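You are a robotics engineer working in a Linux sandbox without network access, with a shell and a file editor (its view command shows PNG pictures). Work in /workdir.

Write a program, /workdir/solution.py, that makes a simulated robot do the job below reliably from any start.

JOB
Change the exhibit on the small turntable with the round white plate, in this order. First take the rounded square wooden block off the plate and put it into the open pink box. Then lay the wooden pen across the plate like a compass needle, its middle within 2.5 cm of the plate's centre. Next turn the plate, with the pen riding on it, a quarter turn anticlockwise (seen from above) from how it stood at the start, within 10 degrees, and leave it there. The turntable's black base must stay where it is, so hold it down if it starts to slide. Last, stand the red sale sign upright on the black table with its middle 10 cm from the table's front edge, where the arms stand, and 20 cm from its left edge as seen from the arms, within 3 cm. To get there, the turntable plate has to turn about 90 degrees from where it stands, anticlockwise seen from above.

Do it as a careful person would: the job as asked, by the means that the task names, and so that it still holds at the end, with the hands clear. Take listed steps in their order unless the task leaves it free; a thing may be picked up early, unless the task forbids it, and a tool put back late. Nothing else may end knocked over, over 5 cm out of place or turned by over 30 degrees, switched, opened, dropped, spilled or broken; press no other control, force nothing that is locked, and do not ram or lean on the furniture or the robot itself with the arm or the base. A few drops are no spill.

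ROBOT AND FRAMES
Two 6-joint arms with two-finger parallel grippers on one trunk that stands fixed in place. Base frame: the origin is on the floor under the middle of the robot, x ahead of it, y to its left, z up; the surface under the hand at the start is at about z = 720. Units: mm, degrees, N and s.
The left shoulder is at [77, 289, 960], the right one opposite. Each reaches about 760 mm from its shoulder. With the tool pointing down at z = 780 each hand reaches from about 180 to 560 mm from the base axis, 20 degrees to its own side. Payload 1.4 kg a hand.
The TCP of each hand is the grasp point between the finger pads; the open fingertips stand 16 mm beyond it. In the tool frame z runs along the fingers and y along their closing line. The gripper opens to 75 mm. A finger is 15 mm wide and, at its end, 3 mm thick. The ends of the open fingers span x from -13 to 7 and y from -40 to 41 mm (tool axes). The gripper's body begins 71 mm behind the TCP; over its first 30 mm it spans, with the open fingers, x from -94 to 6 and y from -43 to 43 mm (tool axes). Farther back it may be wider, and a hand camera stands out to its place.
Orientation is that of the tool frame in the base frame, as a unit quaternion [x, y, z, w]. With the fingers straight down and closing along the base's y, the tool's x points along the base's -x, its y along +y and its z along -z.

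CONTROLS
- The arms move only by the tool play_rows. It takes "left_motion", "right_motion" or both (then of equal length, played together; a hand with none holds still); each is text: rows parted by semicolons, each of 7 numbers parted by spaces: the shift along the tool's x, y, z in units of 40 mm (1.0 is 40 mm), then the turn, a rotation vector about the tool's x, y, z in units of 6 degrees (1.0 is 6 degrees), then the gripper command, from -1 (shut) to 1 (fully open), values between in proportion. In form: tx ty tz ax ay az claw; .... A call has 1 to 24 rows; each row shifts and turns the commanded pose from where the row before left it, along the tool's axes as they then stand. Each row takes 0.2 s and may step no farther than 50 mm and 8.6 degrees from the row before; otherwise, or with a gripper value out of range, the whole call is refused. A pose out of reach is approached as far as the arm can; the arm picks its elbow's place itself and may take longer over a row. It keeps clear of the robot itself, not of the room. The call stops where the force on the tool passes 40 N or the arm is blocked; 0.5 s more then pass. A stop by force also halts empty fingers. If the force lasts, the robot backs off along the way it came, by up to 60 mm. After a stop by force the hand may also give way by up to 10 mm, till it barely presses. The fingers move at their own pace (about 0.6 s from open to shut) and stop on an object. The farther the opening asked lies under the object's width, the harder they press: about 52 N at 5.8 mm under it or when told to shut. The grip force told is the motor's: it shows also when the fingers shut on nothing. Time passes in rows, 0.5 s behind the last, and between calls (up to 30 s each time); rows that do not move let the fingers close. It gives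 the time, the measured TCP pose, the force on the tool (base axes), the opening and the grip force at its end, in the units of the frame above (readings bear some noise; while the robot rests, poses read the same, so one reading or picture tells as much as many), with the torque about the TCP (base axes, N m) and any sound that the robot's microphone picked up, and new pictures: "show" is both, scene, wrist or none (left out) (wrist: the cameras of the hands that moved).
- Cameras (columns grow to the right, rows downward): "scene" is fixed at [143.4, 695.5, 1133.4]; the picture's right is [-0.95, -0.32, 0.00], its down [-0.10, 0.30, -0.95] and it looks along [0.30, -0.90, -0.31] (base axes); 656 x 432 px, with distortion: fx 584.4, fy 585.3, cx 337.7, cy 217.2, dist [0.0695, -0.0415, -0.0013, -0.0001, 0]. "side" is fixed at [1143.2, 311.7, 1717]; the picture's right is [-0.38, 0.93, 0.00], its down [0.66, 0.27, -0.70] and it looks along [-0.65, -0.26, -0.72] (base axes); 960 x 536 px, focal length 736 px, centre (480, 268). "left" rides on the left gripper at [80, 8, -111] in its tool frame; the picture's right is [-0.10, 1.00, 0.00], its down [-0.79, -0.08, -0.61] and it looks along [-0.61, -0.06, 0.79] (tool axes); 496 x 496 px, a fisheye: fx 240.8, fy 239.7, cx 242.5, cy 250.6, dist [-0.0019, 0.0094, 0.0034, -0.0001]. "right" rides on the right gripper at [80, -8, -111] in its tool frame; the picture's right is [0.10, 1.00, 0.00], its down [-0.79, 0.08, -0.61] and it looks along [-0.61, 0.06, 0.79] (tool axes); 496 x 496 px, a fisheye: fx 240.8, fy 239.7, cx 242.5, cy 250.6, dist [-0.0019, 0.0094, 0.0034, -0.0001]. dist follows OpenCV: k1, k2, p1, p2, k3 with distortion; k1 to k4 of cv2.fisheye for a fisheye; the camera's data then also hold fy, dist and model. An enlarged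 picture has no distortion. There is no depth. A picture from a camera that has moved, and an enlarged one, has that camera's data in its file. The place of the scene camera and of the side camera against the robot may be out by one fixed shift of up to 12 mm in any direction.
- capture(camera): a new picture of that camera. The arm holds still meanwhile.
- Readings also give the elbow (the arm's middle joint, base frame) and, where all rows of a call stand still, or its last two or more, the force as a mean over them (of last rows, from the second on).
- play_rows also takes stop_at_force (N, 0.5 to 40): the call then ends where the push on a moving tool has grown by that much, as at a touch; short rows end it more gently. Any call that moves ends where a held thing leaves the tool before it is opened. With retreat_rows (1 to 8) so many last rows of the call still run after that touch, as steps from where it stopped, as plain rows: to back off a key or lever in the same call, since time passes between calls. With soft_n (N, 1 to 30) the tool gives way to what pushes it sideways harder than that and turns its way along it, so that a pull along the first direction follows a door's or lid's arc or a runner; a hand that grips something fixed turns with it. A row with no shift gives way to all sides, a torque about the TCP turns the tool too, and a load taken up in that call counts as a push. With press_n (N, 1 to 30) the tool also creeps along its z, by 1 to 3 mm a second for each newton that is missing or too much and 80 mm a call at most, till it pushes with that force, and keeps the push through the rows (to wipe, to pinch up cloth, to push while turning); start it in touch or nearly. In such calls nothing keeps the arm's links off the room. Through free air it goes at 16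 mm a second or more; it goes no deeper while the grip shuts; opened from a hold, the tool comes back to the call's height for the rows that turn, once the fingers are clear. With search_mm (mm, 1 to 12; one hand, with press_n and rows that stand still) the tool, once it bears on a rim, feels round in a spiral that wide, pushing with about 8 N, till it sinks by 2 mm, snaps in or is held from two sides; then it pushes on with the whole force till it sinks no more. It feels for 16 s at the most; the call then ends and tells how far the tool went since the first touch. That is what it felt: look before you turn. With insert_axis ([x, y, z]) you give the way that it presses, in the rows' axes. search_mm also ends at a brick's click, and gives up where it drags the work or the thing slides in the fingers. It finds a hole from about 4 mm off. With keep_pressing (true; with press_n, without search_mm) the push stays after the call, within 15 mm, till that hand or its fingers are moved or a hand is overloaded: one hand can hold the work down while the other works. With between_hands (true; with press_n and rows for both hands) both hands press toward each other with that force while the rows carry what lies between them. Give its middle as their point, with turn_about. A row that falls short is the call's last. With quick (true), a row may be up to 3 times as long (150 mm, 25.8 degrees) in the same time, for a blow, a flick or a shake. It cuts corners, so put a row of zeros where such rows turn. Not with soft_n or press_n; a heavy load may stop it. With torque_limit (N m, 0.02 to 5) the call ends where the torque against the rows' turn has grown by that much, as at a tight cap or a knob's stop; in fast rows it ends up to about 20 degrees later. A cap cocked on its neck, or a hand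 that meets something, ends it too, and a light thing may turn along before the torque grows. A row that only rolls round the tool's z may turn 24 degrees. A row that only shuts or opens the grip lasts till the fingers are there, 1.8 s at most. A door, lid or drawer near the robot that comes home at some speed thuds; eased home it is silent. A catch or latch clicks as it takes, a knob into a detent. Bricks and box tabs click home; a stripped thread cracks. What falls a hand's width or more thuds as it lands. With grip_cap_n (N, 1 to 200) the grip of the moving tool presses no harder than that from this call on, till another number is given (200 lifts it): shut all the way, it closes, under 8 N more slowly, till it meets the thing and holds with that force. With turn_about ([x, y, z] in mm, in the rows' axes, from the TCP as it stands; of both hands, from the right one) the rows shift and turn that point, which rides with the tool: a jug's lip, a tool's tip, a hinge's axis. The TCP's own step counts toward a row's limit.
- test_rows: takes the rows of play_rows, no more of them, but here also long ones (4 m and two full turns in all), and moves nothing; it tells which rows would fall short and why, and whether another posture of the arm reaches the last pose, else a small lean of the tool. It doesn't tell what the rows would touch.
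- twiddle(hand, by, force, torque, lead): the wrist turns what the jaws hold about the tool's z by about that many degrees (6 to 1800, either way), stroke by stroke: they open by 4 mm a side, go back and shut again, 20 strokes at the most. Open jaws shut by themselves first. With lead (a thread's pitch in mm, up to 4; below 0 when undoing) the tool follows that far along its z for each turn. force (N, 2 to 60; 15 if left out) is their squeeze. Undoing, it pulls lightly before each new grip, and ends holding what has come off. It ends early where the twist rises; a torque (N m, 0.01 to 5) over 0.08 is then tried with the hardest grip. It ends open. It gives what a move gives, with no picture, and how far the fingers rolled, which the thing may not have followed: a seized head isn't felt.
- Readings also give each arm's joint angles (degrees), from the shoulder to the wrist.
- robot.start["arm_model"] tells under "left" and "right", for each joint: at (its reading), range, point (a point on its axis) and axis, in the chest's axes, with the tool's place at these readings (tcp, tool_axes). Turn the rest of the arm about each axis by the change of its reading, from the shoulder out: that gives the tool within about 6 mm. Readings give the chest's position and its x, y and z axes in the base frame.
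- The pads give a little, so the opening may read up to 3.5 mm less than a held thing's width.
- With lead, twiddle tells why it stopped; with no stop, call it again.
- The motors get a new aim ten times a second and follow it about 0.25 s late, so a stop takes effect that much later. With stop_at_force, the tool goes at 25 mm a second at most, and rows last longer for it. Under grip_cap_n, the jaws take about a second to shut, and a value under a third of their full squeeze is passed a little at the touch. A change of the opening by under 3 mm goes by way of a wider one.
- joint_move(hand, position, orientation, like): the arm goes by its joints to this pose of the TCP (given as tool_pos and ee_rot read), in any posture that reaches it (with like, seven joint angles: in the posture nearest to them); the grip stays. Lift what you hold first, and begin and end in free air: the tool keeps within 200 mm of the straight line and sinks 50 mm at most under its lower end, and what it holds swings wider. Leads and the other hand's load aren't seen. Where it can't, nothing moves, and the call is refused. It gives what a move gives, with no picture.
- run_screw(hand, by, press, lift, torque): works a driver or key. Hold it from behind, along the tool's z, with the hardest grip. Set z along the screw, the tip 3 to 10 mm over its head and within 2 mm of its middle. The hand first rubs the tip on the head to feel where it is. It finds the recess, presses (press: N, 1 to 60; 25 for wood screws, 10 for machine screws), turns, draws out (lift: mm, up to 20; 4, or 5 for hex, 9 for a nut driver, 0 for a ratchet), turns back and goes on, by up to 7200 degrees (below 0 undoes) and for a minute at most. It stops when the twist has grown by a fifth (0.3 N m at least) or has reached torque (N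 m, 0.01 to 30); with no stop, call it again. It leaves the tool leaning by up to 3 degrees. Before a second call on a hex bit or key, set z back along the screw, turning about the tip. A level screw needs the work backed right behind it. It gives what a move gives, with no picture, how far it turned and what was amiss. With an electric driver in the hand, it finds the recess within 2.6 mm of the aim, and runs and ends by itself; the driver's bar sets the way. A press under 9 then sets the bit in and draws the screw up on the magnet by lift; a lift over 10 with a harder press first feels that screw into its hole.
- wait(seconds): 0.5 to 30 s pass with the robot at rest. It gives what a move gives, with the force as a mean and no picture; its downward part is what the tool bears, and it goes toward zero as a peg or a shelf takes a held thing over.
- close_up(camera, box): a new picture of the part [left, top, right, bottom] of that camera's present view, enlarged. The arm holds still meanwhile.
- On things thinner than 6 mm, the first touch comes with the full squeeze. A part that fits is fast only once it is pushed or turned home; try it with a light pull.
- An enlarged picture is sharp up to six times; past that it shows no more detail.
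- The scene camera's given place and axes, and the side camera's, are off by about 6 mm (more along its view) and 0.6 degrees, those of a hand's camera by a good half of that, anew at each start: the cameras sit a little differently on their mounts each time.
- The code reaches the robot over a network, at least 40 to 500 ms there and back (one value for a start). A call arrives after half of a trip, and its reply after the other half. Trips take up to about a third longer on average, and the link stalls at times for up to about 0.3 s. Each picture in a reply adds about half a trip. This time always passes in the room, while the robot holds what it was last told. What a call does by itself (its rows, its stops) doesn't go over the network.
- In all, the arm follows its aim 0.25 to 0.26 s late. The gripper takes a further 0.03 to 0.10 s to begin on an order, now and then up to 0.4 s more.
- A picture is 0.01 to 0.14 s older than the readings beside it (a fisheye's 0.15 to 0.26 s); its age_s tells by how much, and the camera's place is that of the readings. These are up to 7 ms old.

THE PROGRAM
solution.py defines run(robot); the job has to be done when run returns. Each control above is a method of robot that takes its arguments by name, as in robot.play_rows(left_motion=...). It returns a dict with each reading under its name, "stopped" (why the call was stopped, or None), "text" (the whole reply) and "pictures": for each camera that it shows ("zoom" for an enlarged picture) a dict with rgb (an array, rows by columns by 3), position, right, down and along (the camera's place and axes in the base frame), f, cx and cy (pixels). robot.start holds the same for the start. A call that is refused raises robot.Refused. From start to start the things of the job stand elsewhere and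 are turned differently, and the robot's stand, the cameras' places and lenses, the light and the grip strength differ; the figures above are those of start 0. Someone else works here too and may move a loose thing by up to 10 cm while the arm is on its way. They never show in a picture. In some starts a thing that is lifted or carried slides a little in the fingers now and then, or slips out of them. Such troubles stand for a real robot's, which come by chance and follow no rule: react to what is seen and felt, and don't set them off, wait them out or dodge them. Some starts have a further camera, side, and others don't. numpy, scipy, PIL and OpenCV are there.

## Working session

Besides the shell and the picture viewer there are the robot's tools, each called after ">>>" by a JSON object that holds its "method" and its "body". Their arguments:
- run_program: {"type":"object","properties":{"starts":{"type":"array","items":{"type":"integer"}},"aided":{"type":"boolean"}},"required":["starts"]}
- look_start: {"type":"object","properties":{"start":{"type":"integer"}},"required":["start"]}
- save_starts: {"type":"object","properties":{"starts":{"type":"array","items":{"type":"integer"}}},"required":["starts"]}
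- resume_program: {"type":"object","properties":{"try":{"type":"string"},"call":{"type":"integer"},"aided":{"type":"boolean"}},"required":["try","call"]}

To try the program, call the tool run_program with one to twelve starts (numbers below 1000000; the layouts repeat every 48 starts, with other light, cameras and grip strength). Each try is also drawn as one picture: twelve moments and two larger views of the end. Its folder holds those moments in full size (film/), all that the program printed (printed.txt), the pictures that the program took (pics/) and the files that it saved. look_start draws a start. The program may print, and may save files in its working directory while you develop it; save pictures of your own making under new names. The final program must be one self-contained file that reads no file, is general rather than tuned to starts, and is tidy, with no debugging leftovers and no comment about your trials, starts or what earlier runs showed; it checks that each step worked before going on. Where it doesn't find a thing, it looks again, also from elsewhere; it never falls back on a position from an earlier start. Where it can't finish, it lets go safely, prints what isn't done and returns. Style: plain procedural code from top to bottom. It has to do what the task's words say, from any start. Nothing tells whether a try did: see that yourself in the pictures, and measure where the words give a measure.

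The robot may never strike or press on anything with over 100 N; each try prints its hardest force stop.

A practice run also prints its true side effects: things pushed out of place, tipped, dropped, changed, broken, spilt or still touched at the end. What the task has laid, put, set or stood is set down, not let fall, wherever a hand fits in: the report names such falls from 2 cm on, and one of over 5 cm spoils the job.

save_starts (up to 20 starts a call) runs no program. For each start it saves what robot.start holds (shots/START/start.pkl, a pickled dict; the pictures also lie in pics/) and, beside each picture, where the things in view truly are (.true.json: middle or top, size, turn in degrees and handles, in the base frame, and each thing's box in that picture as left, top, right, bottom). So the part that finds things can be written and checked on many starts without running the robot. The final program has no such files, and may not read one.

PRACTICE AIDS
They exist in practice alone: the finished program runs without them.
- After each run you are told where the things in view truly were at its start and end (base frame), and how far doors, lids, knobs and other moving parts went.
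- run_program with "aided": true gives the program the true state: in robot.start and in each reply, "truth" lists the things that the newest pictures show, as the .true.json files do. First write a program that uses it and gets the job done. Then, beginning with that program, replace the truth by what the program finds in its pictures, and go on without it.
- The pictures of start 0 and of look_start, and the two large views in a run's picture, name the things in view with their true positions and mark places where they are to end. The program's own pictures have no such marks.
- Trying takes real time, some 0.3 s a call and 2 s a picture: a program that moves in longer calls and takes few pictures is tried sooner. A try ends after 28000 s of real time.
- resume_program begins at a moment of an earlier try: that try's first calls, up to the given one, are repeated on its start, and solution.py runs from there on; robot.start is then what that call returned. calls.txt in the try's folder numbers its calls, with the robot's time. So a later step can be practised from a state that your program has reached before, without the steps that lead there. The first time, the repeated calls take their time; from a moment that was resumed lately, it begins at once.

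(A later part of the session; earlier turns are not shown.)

View /workdir/dev/m_left.png

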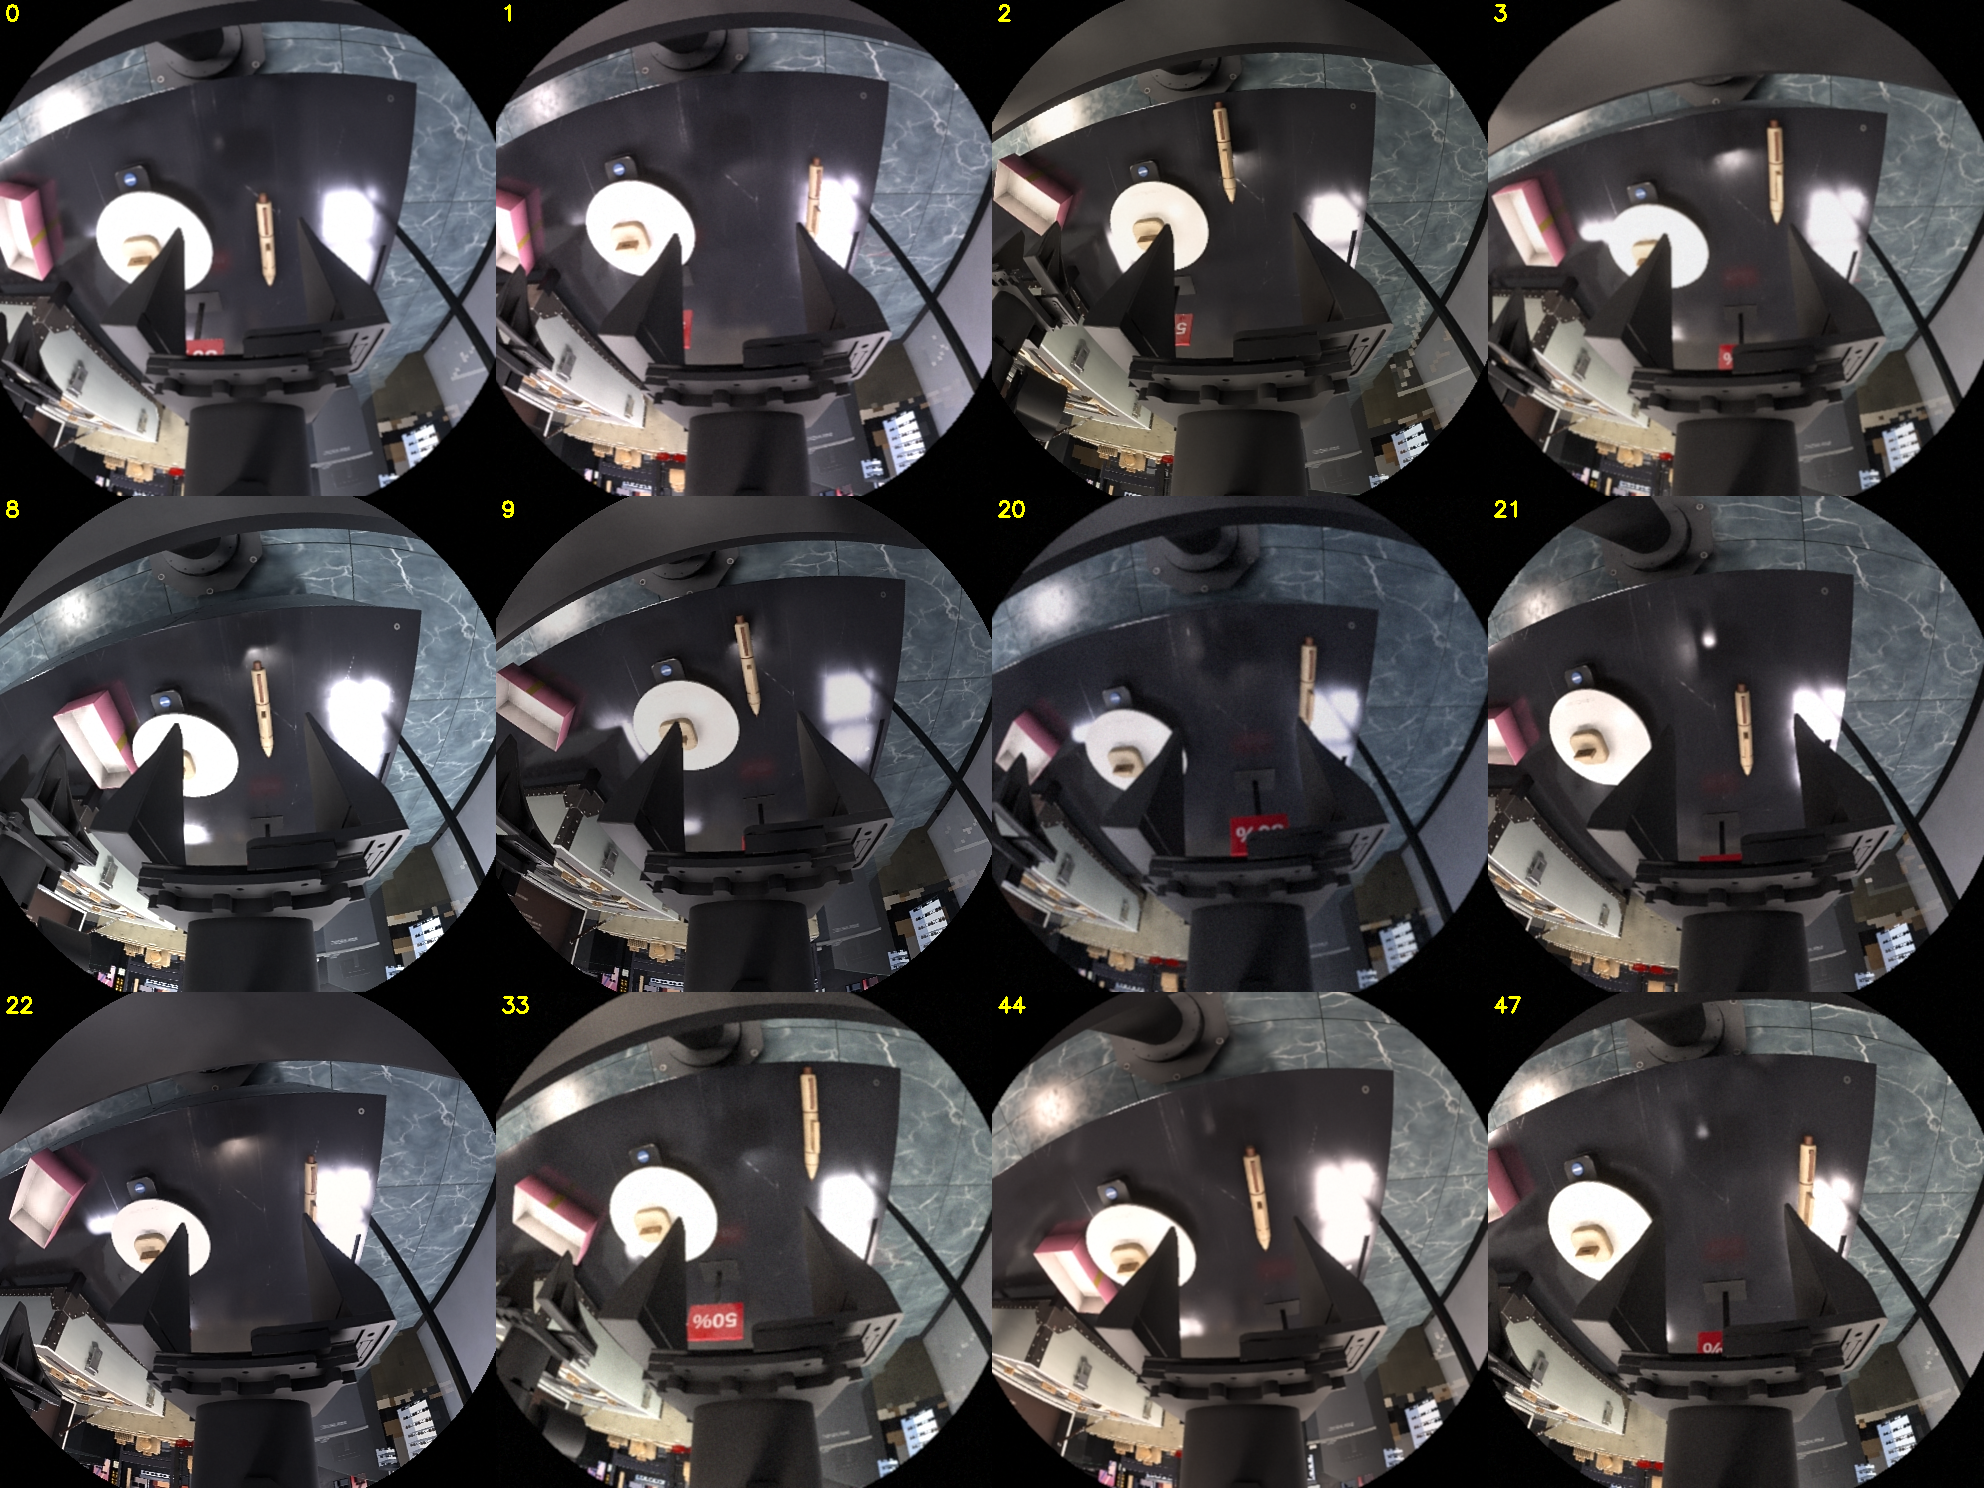

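View /workdir/dev/m_scene.png

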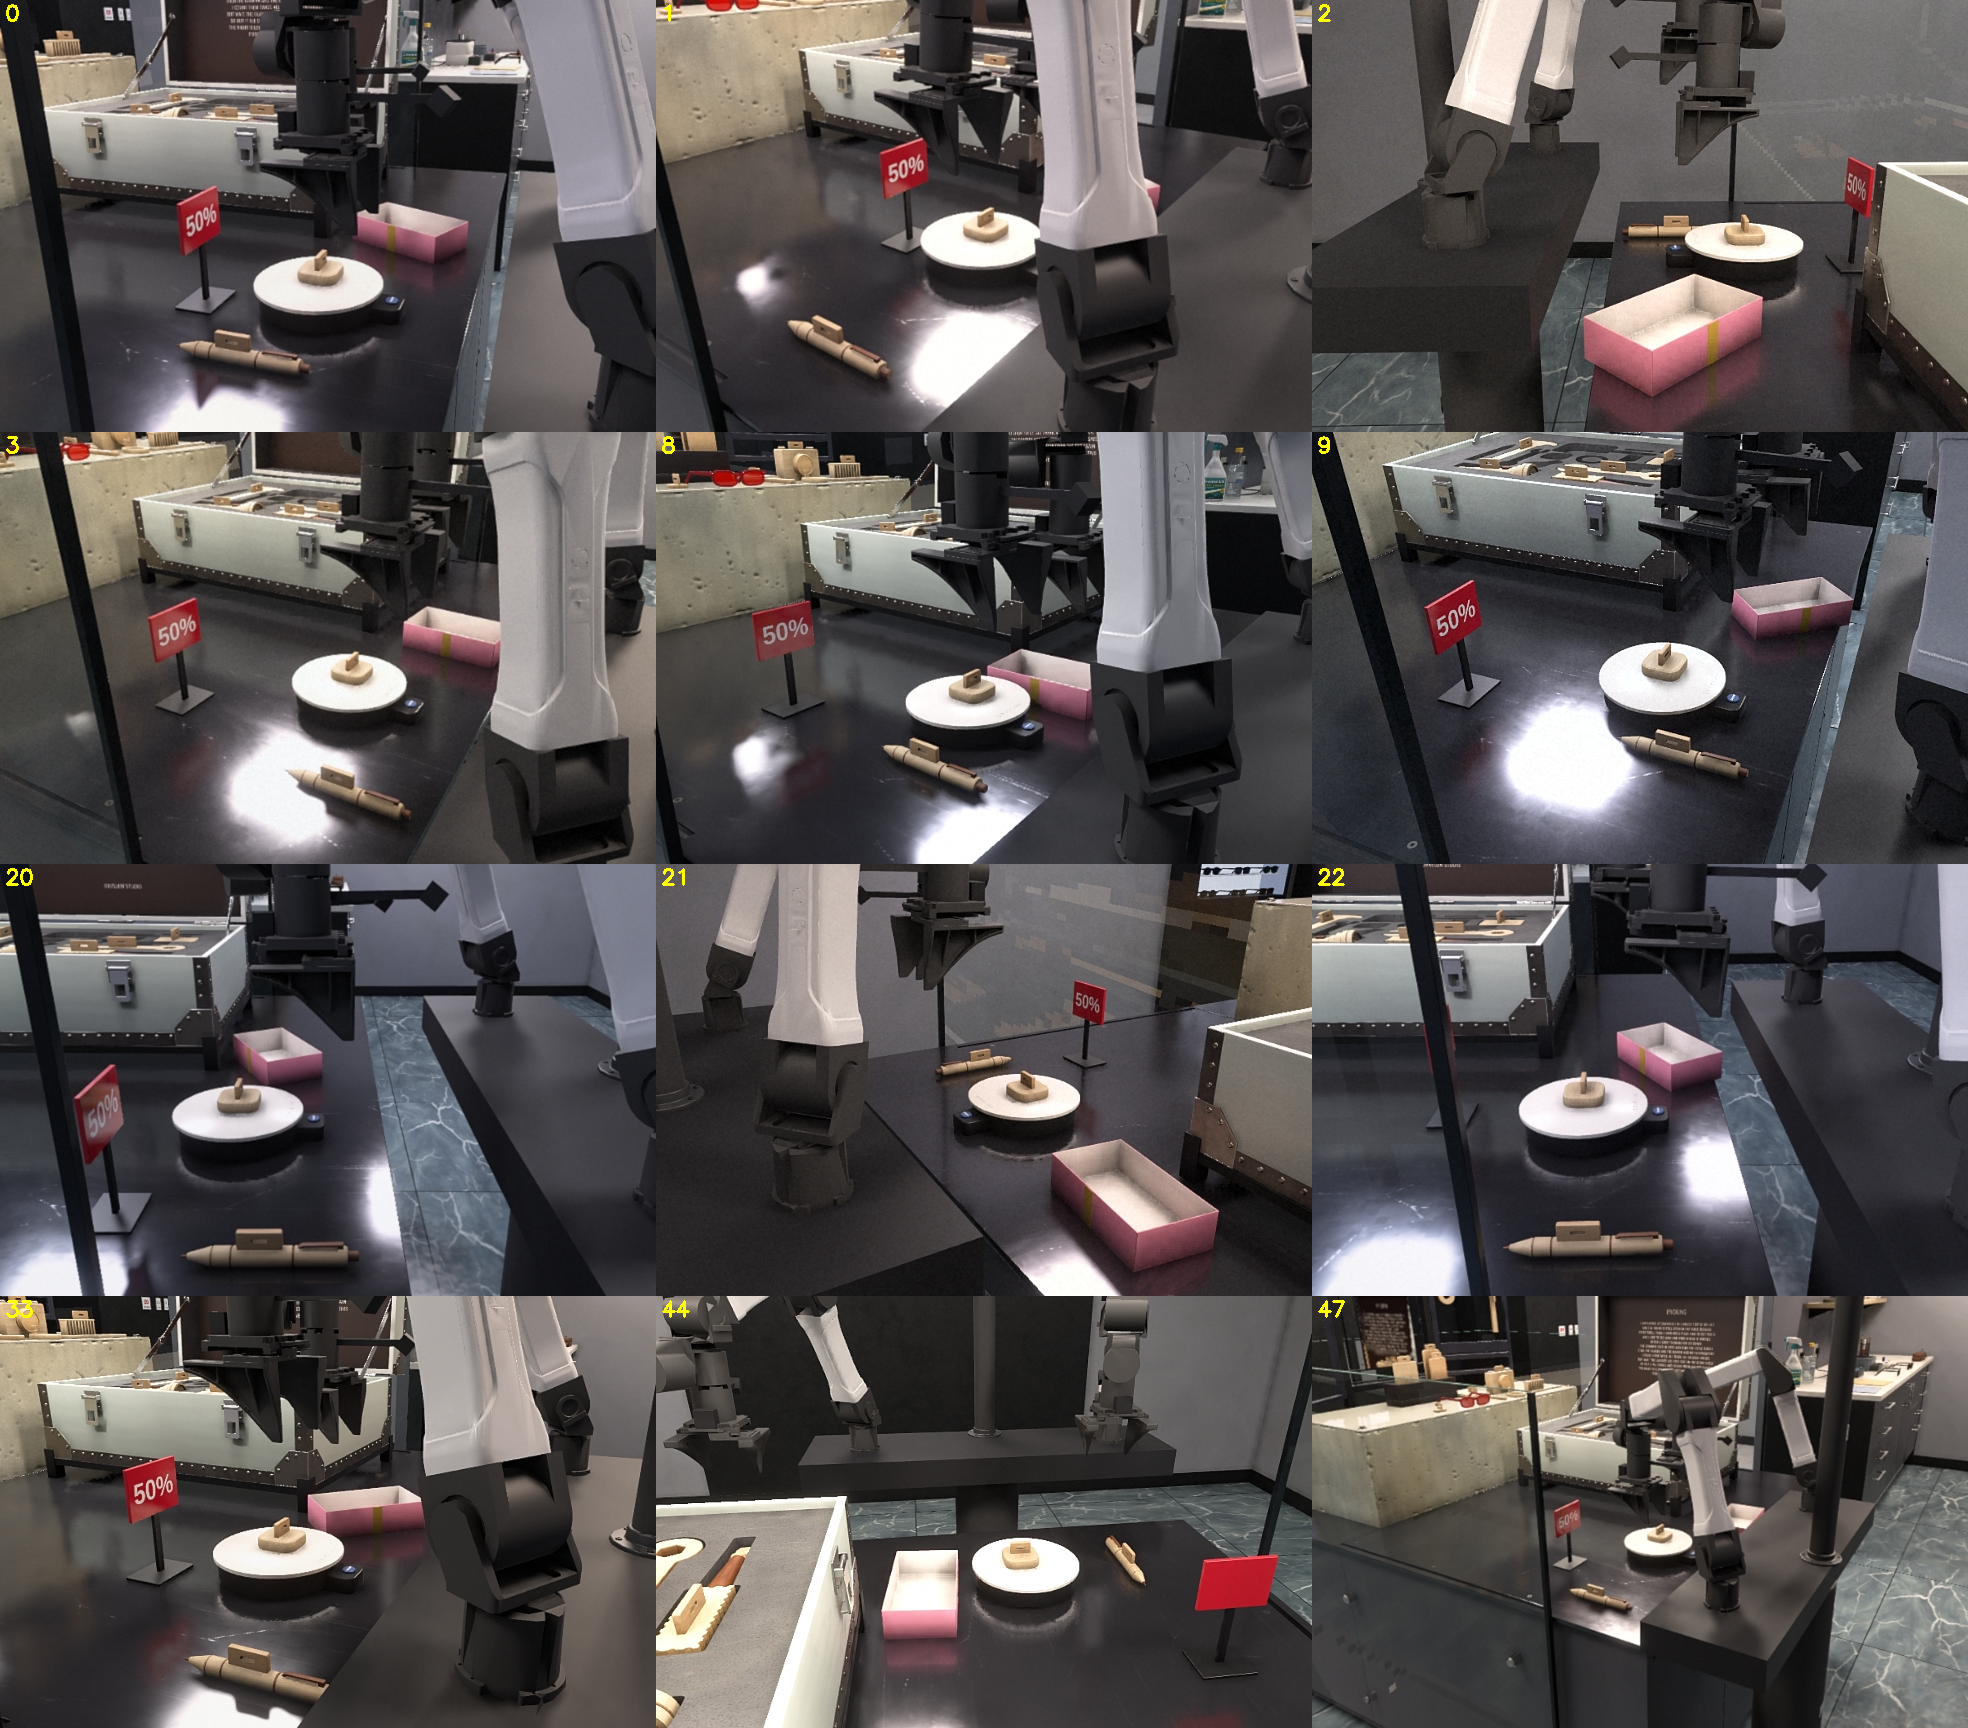

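View /workdir/dev/m_side.png

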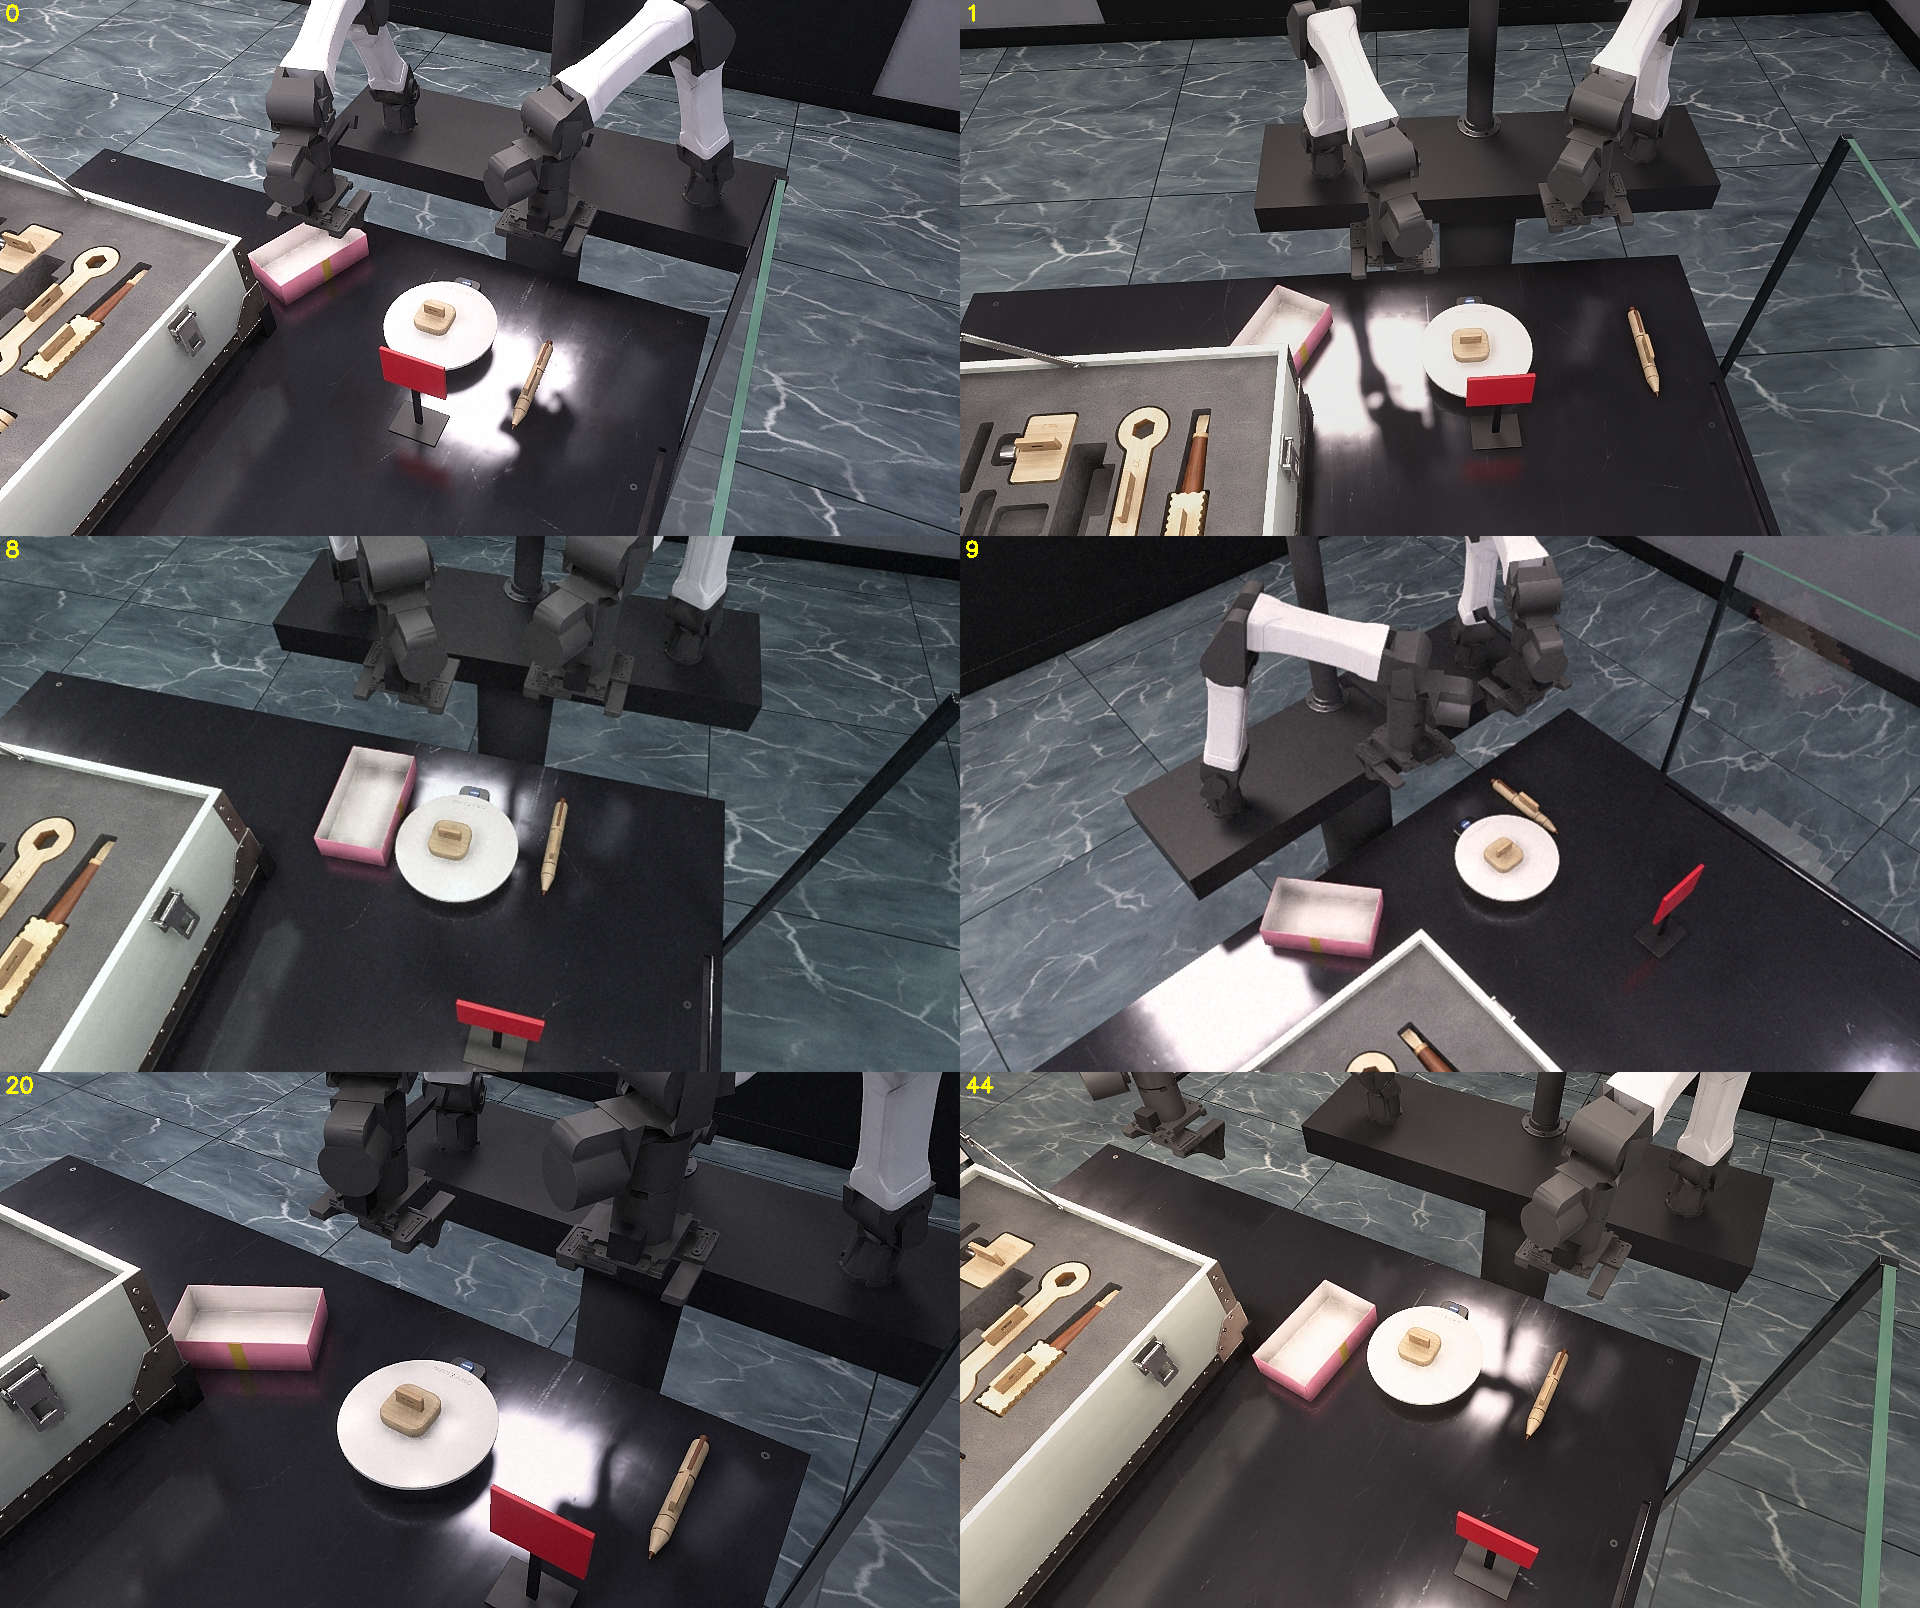

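```bash
cd /workdir; cat > dev/geo.py <<'E'
import numpy as np, cv2, pickle, json, glob
from scipy.spatial.transform import Rotation as Rot
def axes(p): return np.array([p['right'],p['down'],p['along']],float).T
def project(p,P,R=None,c=None):
    R=axes(p) if R is None else R; c=np.array(p['position'],float) if c is None else c
    q=(np.atleast_2d(P)-c)@R
    fy=p.get('fy',p['f']); m=p.get('model')
    if m=='fisheye':
        r=np.hypot(q[:,0],q[:,1])+1e-9; th=np.arctan2(r,q[:,2]); k=p['dist']
        d=th*(1+k[0]*th**2+k[1]*th**4+k[2]*th**6+k[3]*th**8)
        x,y=q[:,0]*d/r,q[:,1]*d/r
    else:
        x,y=q[:,0]/q[:,2],q[:,1]/q[:,2]
        if 'dist' in p and p['dist'] is not None:
            k1,k2,p1,p2,k3=p['dist']; r2=np.minimum(x*x+y*y,1.0); g=1+k1*r2+k2*r2**2+k3*r2**3
            x,y=x*g+2*p1*x*y+p2*(r2+2*x*x),y*g+p1*(r2+2*y*y)+2*p2*x*y
    return np.c_[p['f']*x+p['cx'],fy*y+p['cy']]
def load(s): return pickle.load(open(f'/workdir/shots/{s}/start.pkl','rb'))
def loadpic(f):
    p=json.load(open(f[:-4]+'.json')); p['rgb']=cv2.imread(f)[:,:,::-1].copy(); return p
def truth(s):
    T={}
    for f in glob.glob(f'/workdir/shots/{s}/pics/*.true.json'):
        for t in json.load(open(f))['things']:
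            T.setdefault(t['name']+('#top' if 'top' in t else ''),t)
    return T
def draw(im,p,P,col,k=1,**kw):
    uv=project(p,P,**kw); uv=(uv+0.5)*k-0.5
    cv2.polylines(im,[np.round(uv*16).astype(np.int32)],False,col,1,cv2.LINE_AA,4)
def seg(a,b,n=30): return np.linspace(a,b,n)
def circ(c,r,n=60):
    a=np.linspace(0,2*np.pi,n); return np.c_[c[0]+r*np.cos(a),c[1]+r*np.sin(a),np.full(n,c[2])]
def rect(c,l,w,yaw,z):
    a=np.radians(yaw); u=np.array([np.cos(a),np.sin(a),0]); v=np.array([-u[1],u[0],0]); c=np.array([c[0],c[1],z])
    K=[c+u*l/2*i+v*w/2*j for i,j in((1,1),(1,-1),(-1,-1),(-1,1),(1,1))]
    return np.vstack([seg(K[i],K[i+1],10) for i in range(4)])
E
cat > dev/ov.py <<'E'
import sys; sys.path.insert(0,'/workdir/dev')
from geo import *
ims=[]
for s,cam in [(0,'left'),(0,'right'),(8,'left'),(8,'right'),(21,'left'),(21,'right')]:
    d=load(s);T=truth(s);p=d['pictures'][cam];k=1.3
    im=cv2.resize(p['rgb'][:,:,::-1],None,fx=k,fy=k,interpolation=cv2.INTER_CUBIC)
    c=T['show turntable top#top']['top']; draw(im,p,circ(c,90),(0,255,0),k)
    b=T['gift box']; draw(im,p,rect(b['centre'],191,111,b['yaw'],772),(0,255,0),k)
    b=T['wooden pen']; draw(im,p,rect(b['centre'],184,21,b['yaw'],730),(0,255,0),k)
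    fx,ly=c[0]-220,c[1]+420
    draw(im,p,seg([fx,ly,720],[fx,ly-900,720]),(0,255,0),k);draw(im,p,seg([fx,ly,720],[fx+600,ly,720]),(0,255,0),k)
    ims.append(im)
cv2.imwrite('/workdir/dev/o.png',np.vstack([np.hstack(ims[0::2]),np.hstack(ims[1::2])]))
E
python3 dev/ov.py
```

```text
(no output)
```

View /workdir/dev/o.png

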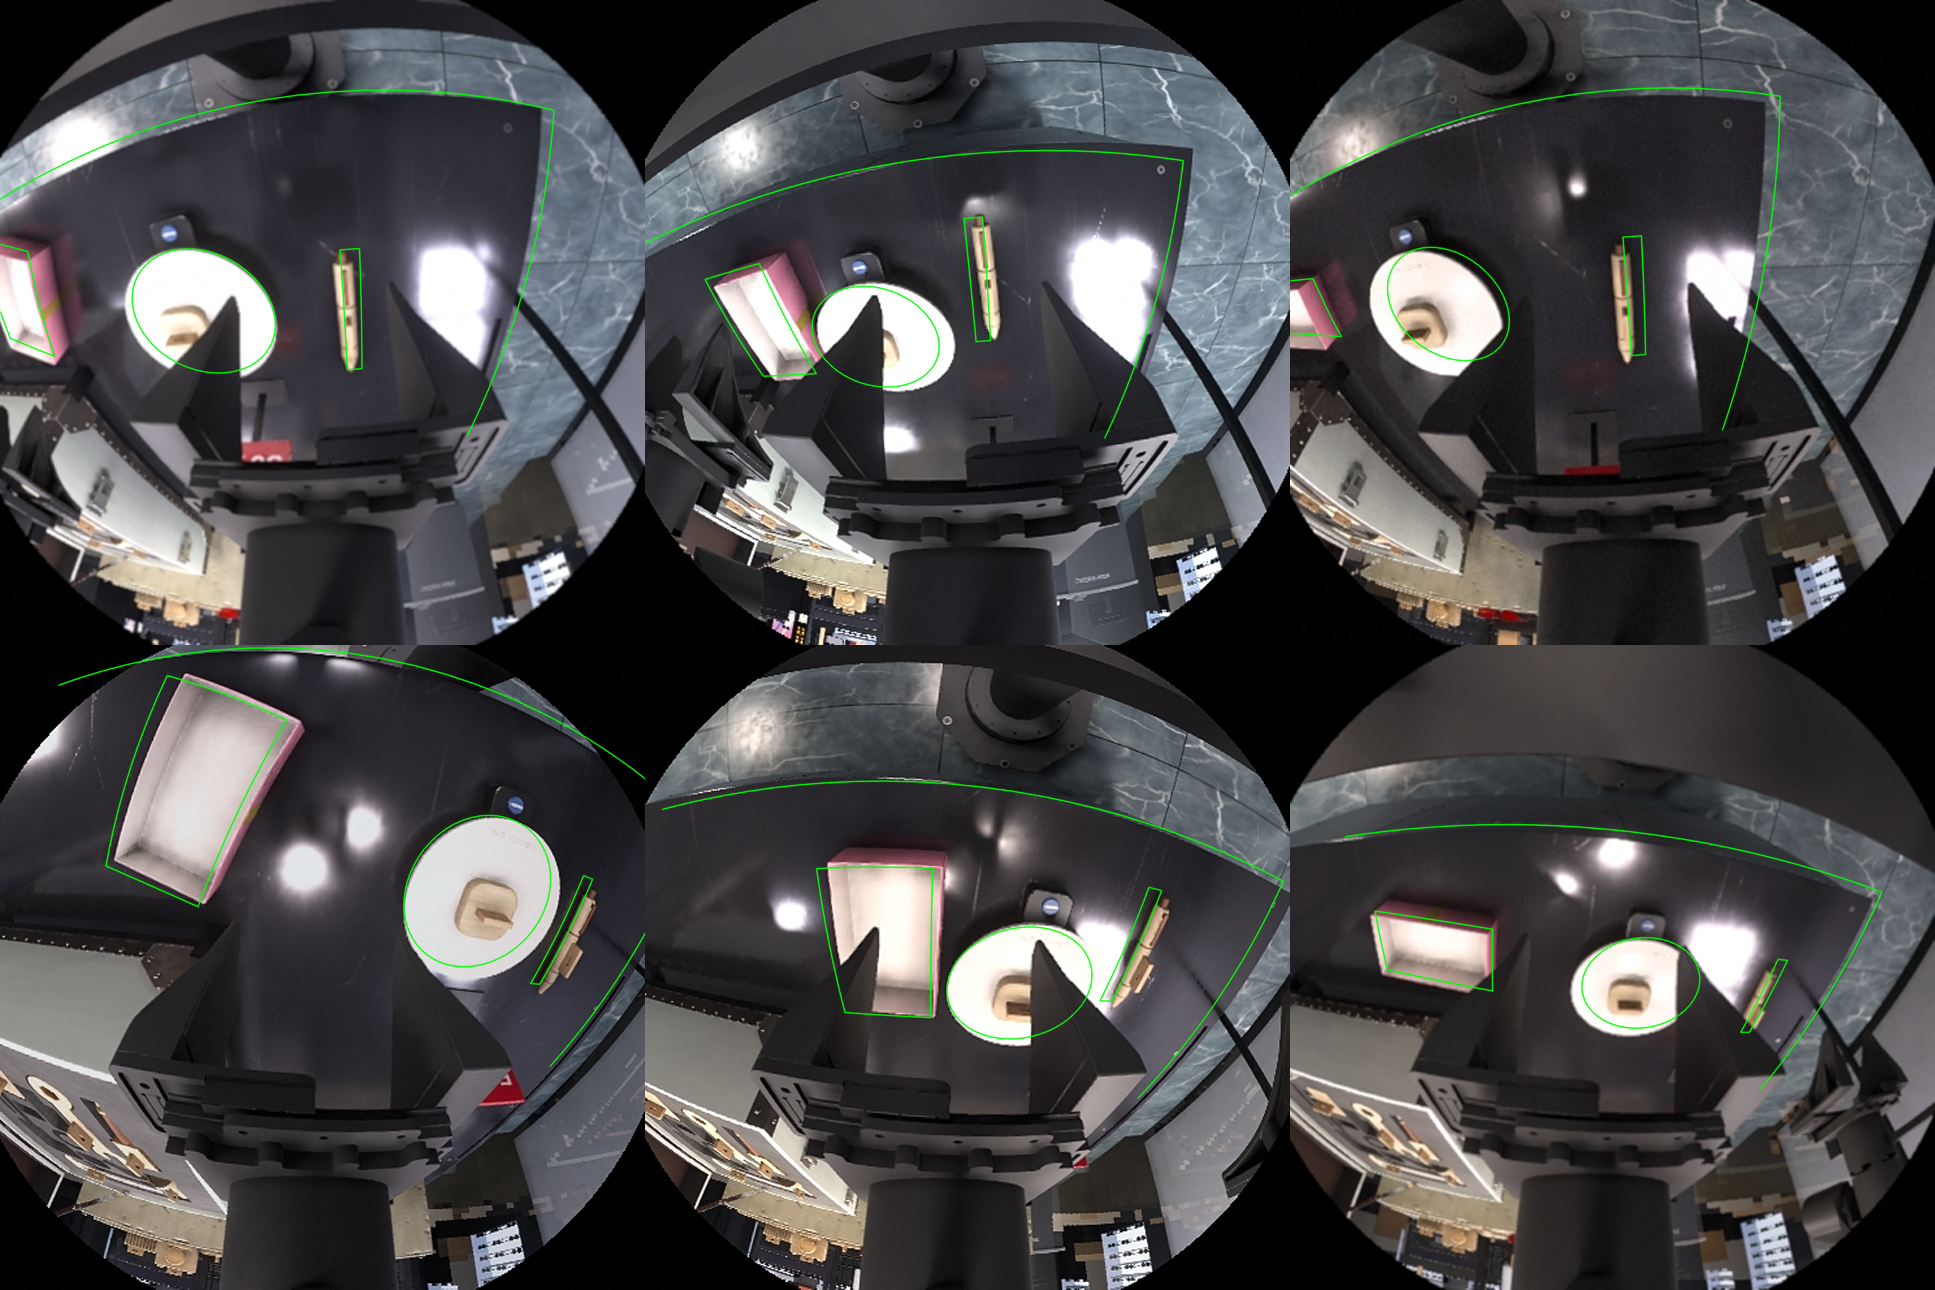

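```bash
cd /workdir; cat > dev/lib0.py <<'E'
import numpy as np, cv2, pickle
from scipy.spatial.transform import Rotation as Rot, Slerp
DOWN=np.diag([-1.,1.,-1.])
def Rz(a): return Rot.from_euler('z',a,degrees=True).as_matrix()
def Ry(a): return Rot.from_euler('y',a,degrees=True).as_matrix()
def ori(yaw,pitch=0): return Rz(yaw)@Ry(-pitch)@DOWN
def pose(r,h): return np.array(r[h+'_tool_pos'],float),Rot.from_quat(r[h+'_ee_rot']).as_matrix()
def rows(p0,R0,p1,R1,g,mm=40,deg=7,hold=0):
    rv=Rot.from_matrix(R0.T@R1).as_rotvec()
    n=max(1,int(np.ceil(max(np.linalg.norm(p1-p0)/mm,np.degrees(np.linalg.norm(rv))/deg))))
    out=[];R=R0
    for i in range(n):
        out.append(list(R.T@(p1-p0)/n/40)+list(np.degrees(rv)/n/6)+[g]); R=R@Rot.from_rotvec(rv/n).as_matrix()
    return out+[[0]*6+[g]]*hold
def txt(rs): return '; '.join(' '.join('%.4f'%v for v in r) for r in rs)
def show(tag,r,h):
    p,R=pose(r,h)
    print(tag,'t',r['clock'],p,np.round(Rot.from_matrix(R@DOWN.T).as_rotvec(degrees=True),1),'F',r[h+'_wrist_force'],'T',r[h+'_wrist_torque'],'gap',r[h+'_finger_gap'],r[h+'_gripper_force'],'q',r[h+'_joint angles'],r['stopped'])
E
cat dev/lib0.py > solution.py; cat >> solution.py <<'E'
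def run(robot):
    r=robot.start
    print(r['truth'] if 'truth' in r else None)
    for cam,box in [('scene',[160,175,270,325]),('scene',[240,230,410,340]),('scene',[170,300,320,400]),('side',[375,270,505,385]),('side',[490,335,580,435]),('right',[300,100,440,270])]:
        z=robot.close_up(camera=cam,box=box); print({k:(v if k!='rgb' else v.shape) for k,v in z['pictures']['zoom'].items()}); 
    print(z['text'])
    h='left'
    show('start',r,h)
    for i in range(3):
        r=robot.play_rows(left_motion='0 0 0 0 0 0 1'); show('zero',r,h)
    print(r['text'])
    for i in range(4):
        r=robot.play_rows(left_motion='0 0.05 0 0 0 0 1'); show('y+2',r,h)
    for i in range(4):
        r=robot.play_rows(left_motion='-1 0 0 0 0 0 1'); show('x+40',r,h)
    r=robot.play_rows(left_motion='0 0 0 0 0 0 1'); show('zero',r,h)
    for i in range(2):
        r=robot.play_rows(left_motion='0 0 1 0 0 0 1'); show('z-40',r,h)
    r=robot.play_rows(left_motion='0 0 0 0 0 0 1',show='both'); show('zero',r,h)
    for i in range(2):
        r=robot.play_rows(left_motion='0 0 -1 0 0 0 1'); show('z+40',r,h)
    for i in range(4):
        r=robot.play_rows(left_motion='1 0 0 0 0 0 1'); show('x-40',r,h)
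    r=robot.wait(seconds=2); show('wait',r,h)
    t=robot.test_rows(left_motion='-10 0 0 0 0 0 1'); print(t)
    r=robot.play_rows(left_motion='-1 1 0 0 0 0 1'.replace('1 1','0.8 0.8')+';-0.8 0.8 0 0 0 0 1',show='both'); show('m',r,h)
    z=robot.close_up(camera='scene',box=[150,20,420,260])
    r=robot.play_rows(left_motion='0 0 0 0 0 0 -1',show='both'); show('shut',r,h)
E
```

```text
(no output)
```

>>> {"method": "run_program", "body": {"starts": [0], "aided": true}}

```text
start 0: the program ran to its end; ended at 31 s after 32 calls; force stops 0; side effects: none; picture: runs/004_start0/film.png
truly, at the start (base frame, mm): wooden soap bar middle [430.0, -60.0, 782.0], turned -90.0 degrees; gift box top [357.0, -353.0, 724.0], turned 156.0 degrees; wooden pen middle [468.0, 128.0, 741.0], turned 0.0 degrees; show turntable top top [430.0, -50.0, 762.0], turned -90.0 degrees; turntable plate middle [430.0, -50.0, 758.0], turned to 0.0 degrees (shut 0.0, open 360.0); sale sign middle [600.0, -12.0, 805.0], turned -90.0 degrees; display table front strip top [355.0, -300.0, 720.0], turned -90.0 degrees; show turntable middle [411.0, -50.0, 736.0], turned -90.0 degrees; gift box middle [357.0, -353.0, 746.0], turned 156.0 degrees; turntable key middle [318.0, -50.0, 745.0], slid to -0.0 (shut 0.0, open 3.0); near case latch middle [683.0, -324.0, 888.0], turned to 176.0 degrees (shut 0.0, open 176.0); wooden screwdriver middle [726.0, -445.0, 925.0], turned 180.0 degrees; large wooden spanner middle [737.0, -518.0, 931.0], turned 1.0 degrees
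truly, at the end (base frame, mm): wooden soap bar middle [430.0, -60.0, 782.0], turned -90.0 degrees; gift box top [357.0, -353.0, 724.0], turned 156.0 degrees; wooden pen middle [468.0, 128.0, 741.0], turned 0.0 degrees; show turntable top top [430.0, -50.0, 762.0], turned -90.0 degrees; turntable plate middle [430.0, -50.0, 758.0], turned to 0.0 degrees (shut 0.0, open 360.0); sale sign middle [600.0, -12.0, 805.0], turned -90.0 degrees; display table front strip top [355.0, -300.0, 720.0], turned -90.0 degrees; show turntable middle [411.0, -50.0, 736.0], turned -90.0 degrees; gift box middle [357.0, -353.0, 746.0], turned 156.0 degrees; turntable key middle [318.0, -50.0, 745.0], slid to -0.0 (shut 0.0, open 3.0); near case latch middle [683.0, -324.0, 888.0], turned to 176.0 degrees (shut 0.0, open 176.0); wooden screwdriver middle [726.0, -445.0, 925.0], turned 180.0 degrees; large wooden spanner middle [737.0, -518.0, 931.0], turned 1.0 degrees
truly, parts that move: turntable plate turns from 0 (shut) to 360 (open) degrees: 0 at the start, 0 to 0 on the way, 0 at the end; turntable key slides from 0 (shut) to 3 (open) mm: -0 at the start, -0 to -0 on the way, -0 at the end; near case latch turns from 0 (shut) to 176 (open) degrees: 176 at the start, 176 to 176 on the way, 176 at the end
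1 is at the shoulder); short by 239.0 mm and 0.0 degrees; no clear posture reaches the last pose from here)', 'left hand would fall short': 'row 1 (row 1: joint 4 at its end (1 is at the shoulder); short by 239.0 mm and 0.0 degrees; no clear posture reaches the last pose from here)', 'truth': [{'name': 'wooden soap bar', 'centre': [430.0, -60.0, 782.0], 'size': [62.0, 62.0, 39.0], 'yaw': -90.0, 'tilt': 0, 'foot_top_z': [762.0, 801.0]}, {'name': 'gift box', 'top': [357.0, -353.0, 724.0], 'size': [184.0, 104.0], 'yaw': 156.0}, {'name': 'wooden pen', 'centre': [468.0, 128.0, 741.0], 'size': [184.0, 21.0, 41.0], 'yaw': 0.0, 'tilt': 0, 'foot_top_z': [720.0, 761.0]}, {'name': 'show turntable top', 'top': [430.0, -50.0, 762.0], 'size': [150.0, 150.0], 'yaw': -90.0}, {'name': 'turntable plate', 'centre': [430.0, -50.0, 758.0], 'moves': 'turns', 'axis': [0.0, 0.0, 1.0], 'pivot': [430.0, -50.0, 758.0], 'now': 0.0, 'shut_open': [0.0, 360.0]}, {'name': 'sale sign', 'centre': [600.0, -12.0, 805.0], 'size': [100.0, 60.0, 170.0], 'yaw': -90.0, 'tilt': 0, 'foot_top_z': [720.0, 890.0]}, {'name': 'display table front strip', 'top': [355.0, -300.0, 720.0], 'size': [1240.0, 250.0], 'yaw': -90.0}, {'name': 'show turntable', 'centre': [411.0, -50.0, 736.0], 'size': [180.0, 218.0, 33.0], 'yaw': -90.0, 'tilt': 0, 'foot_top_z': [720.0, 753.0]}, {'name': 'gift box', 'centre': [357.0, -353.0, 746.0], 'size': [191.0, 111.0, 52.0], 'yaw': 156.0, 'tilt': 0, 'foot_top_z': [720.0, 772.0]}, {'name': 'turntable key', 'centre': [318.0, -50.0, 745.0], 'handles': [[318.0, -50.0, 748.0]], 'moves': 'slides', 'axis': [0.0, 0.0, -1.0], 'now': -0.0, 'shut_open': [0.0, 3.0]}, {'name': 'near case latch', 'centre': [683.0, -324.0, 888.0], 'handles': [[683.0, -330.0, 861.0]], 'moves': 'turns', 'axis': [-1.0, 0.0, 0.0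], 'pivot': [683.0, -326.0, 918.0], 'now': 176.0, 'shut_open': [0.0, 176.0]}, {'name': 'wooden screwdriver', 'centre': [726.0, -445.0, 925.0], 'size': [217.0, 41.0, 53.0], 'yaw': 180.0, 'tilt': 0, 'foot_top_z': [898.0, 951.0]}, {'name': 'large wooden spanner', 'centre': [737.0, -518.0, 931.0], 'size': [261.0, 67.0, 37.0], 'yaw': 1.0, 'tilt': 0, 'foot_top_z': [912.0, 949.0]}], 'pictures': {}}
m t 28.1 [360.8 169.9 929.5] [-0.7 -0.7 -0.1] F [-7.4, 3.1, -2.3] T [-0.03, -0.07, 0.05] gap 75.1 0.1 q [20.5, 21.1, 0.0, 90.8, 67.2, 89.6, 20.4] None
shut t 30.2 [361.9 170.8 929.8] [-0.7 -0.8 -0.2] F [-2.6, 0.8, 0.3] T [0.05, -0.04, 0.01] gap 0.0 36.9 q [20.3, 21.1, 0.0, 90.8, 67.1, 89.6, 20.1] None
```

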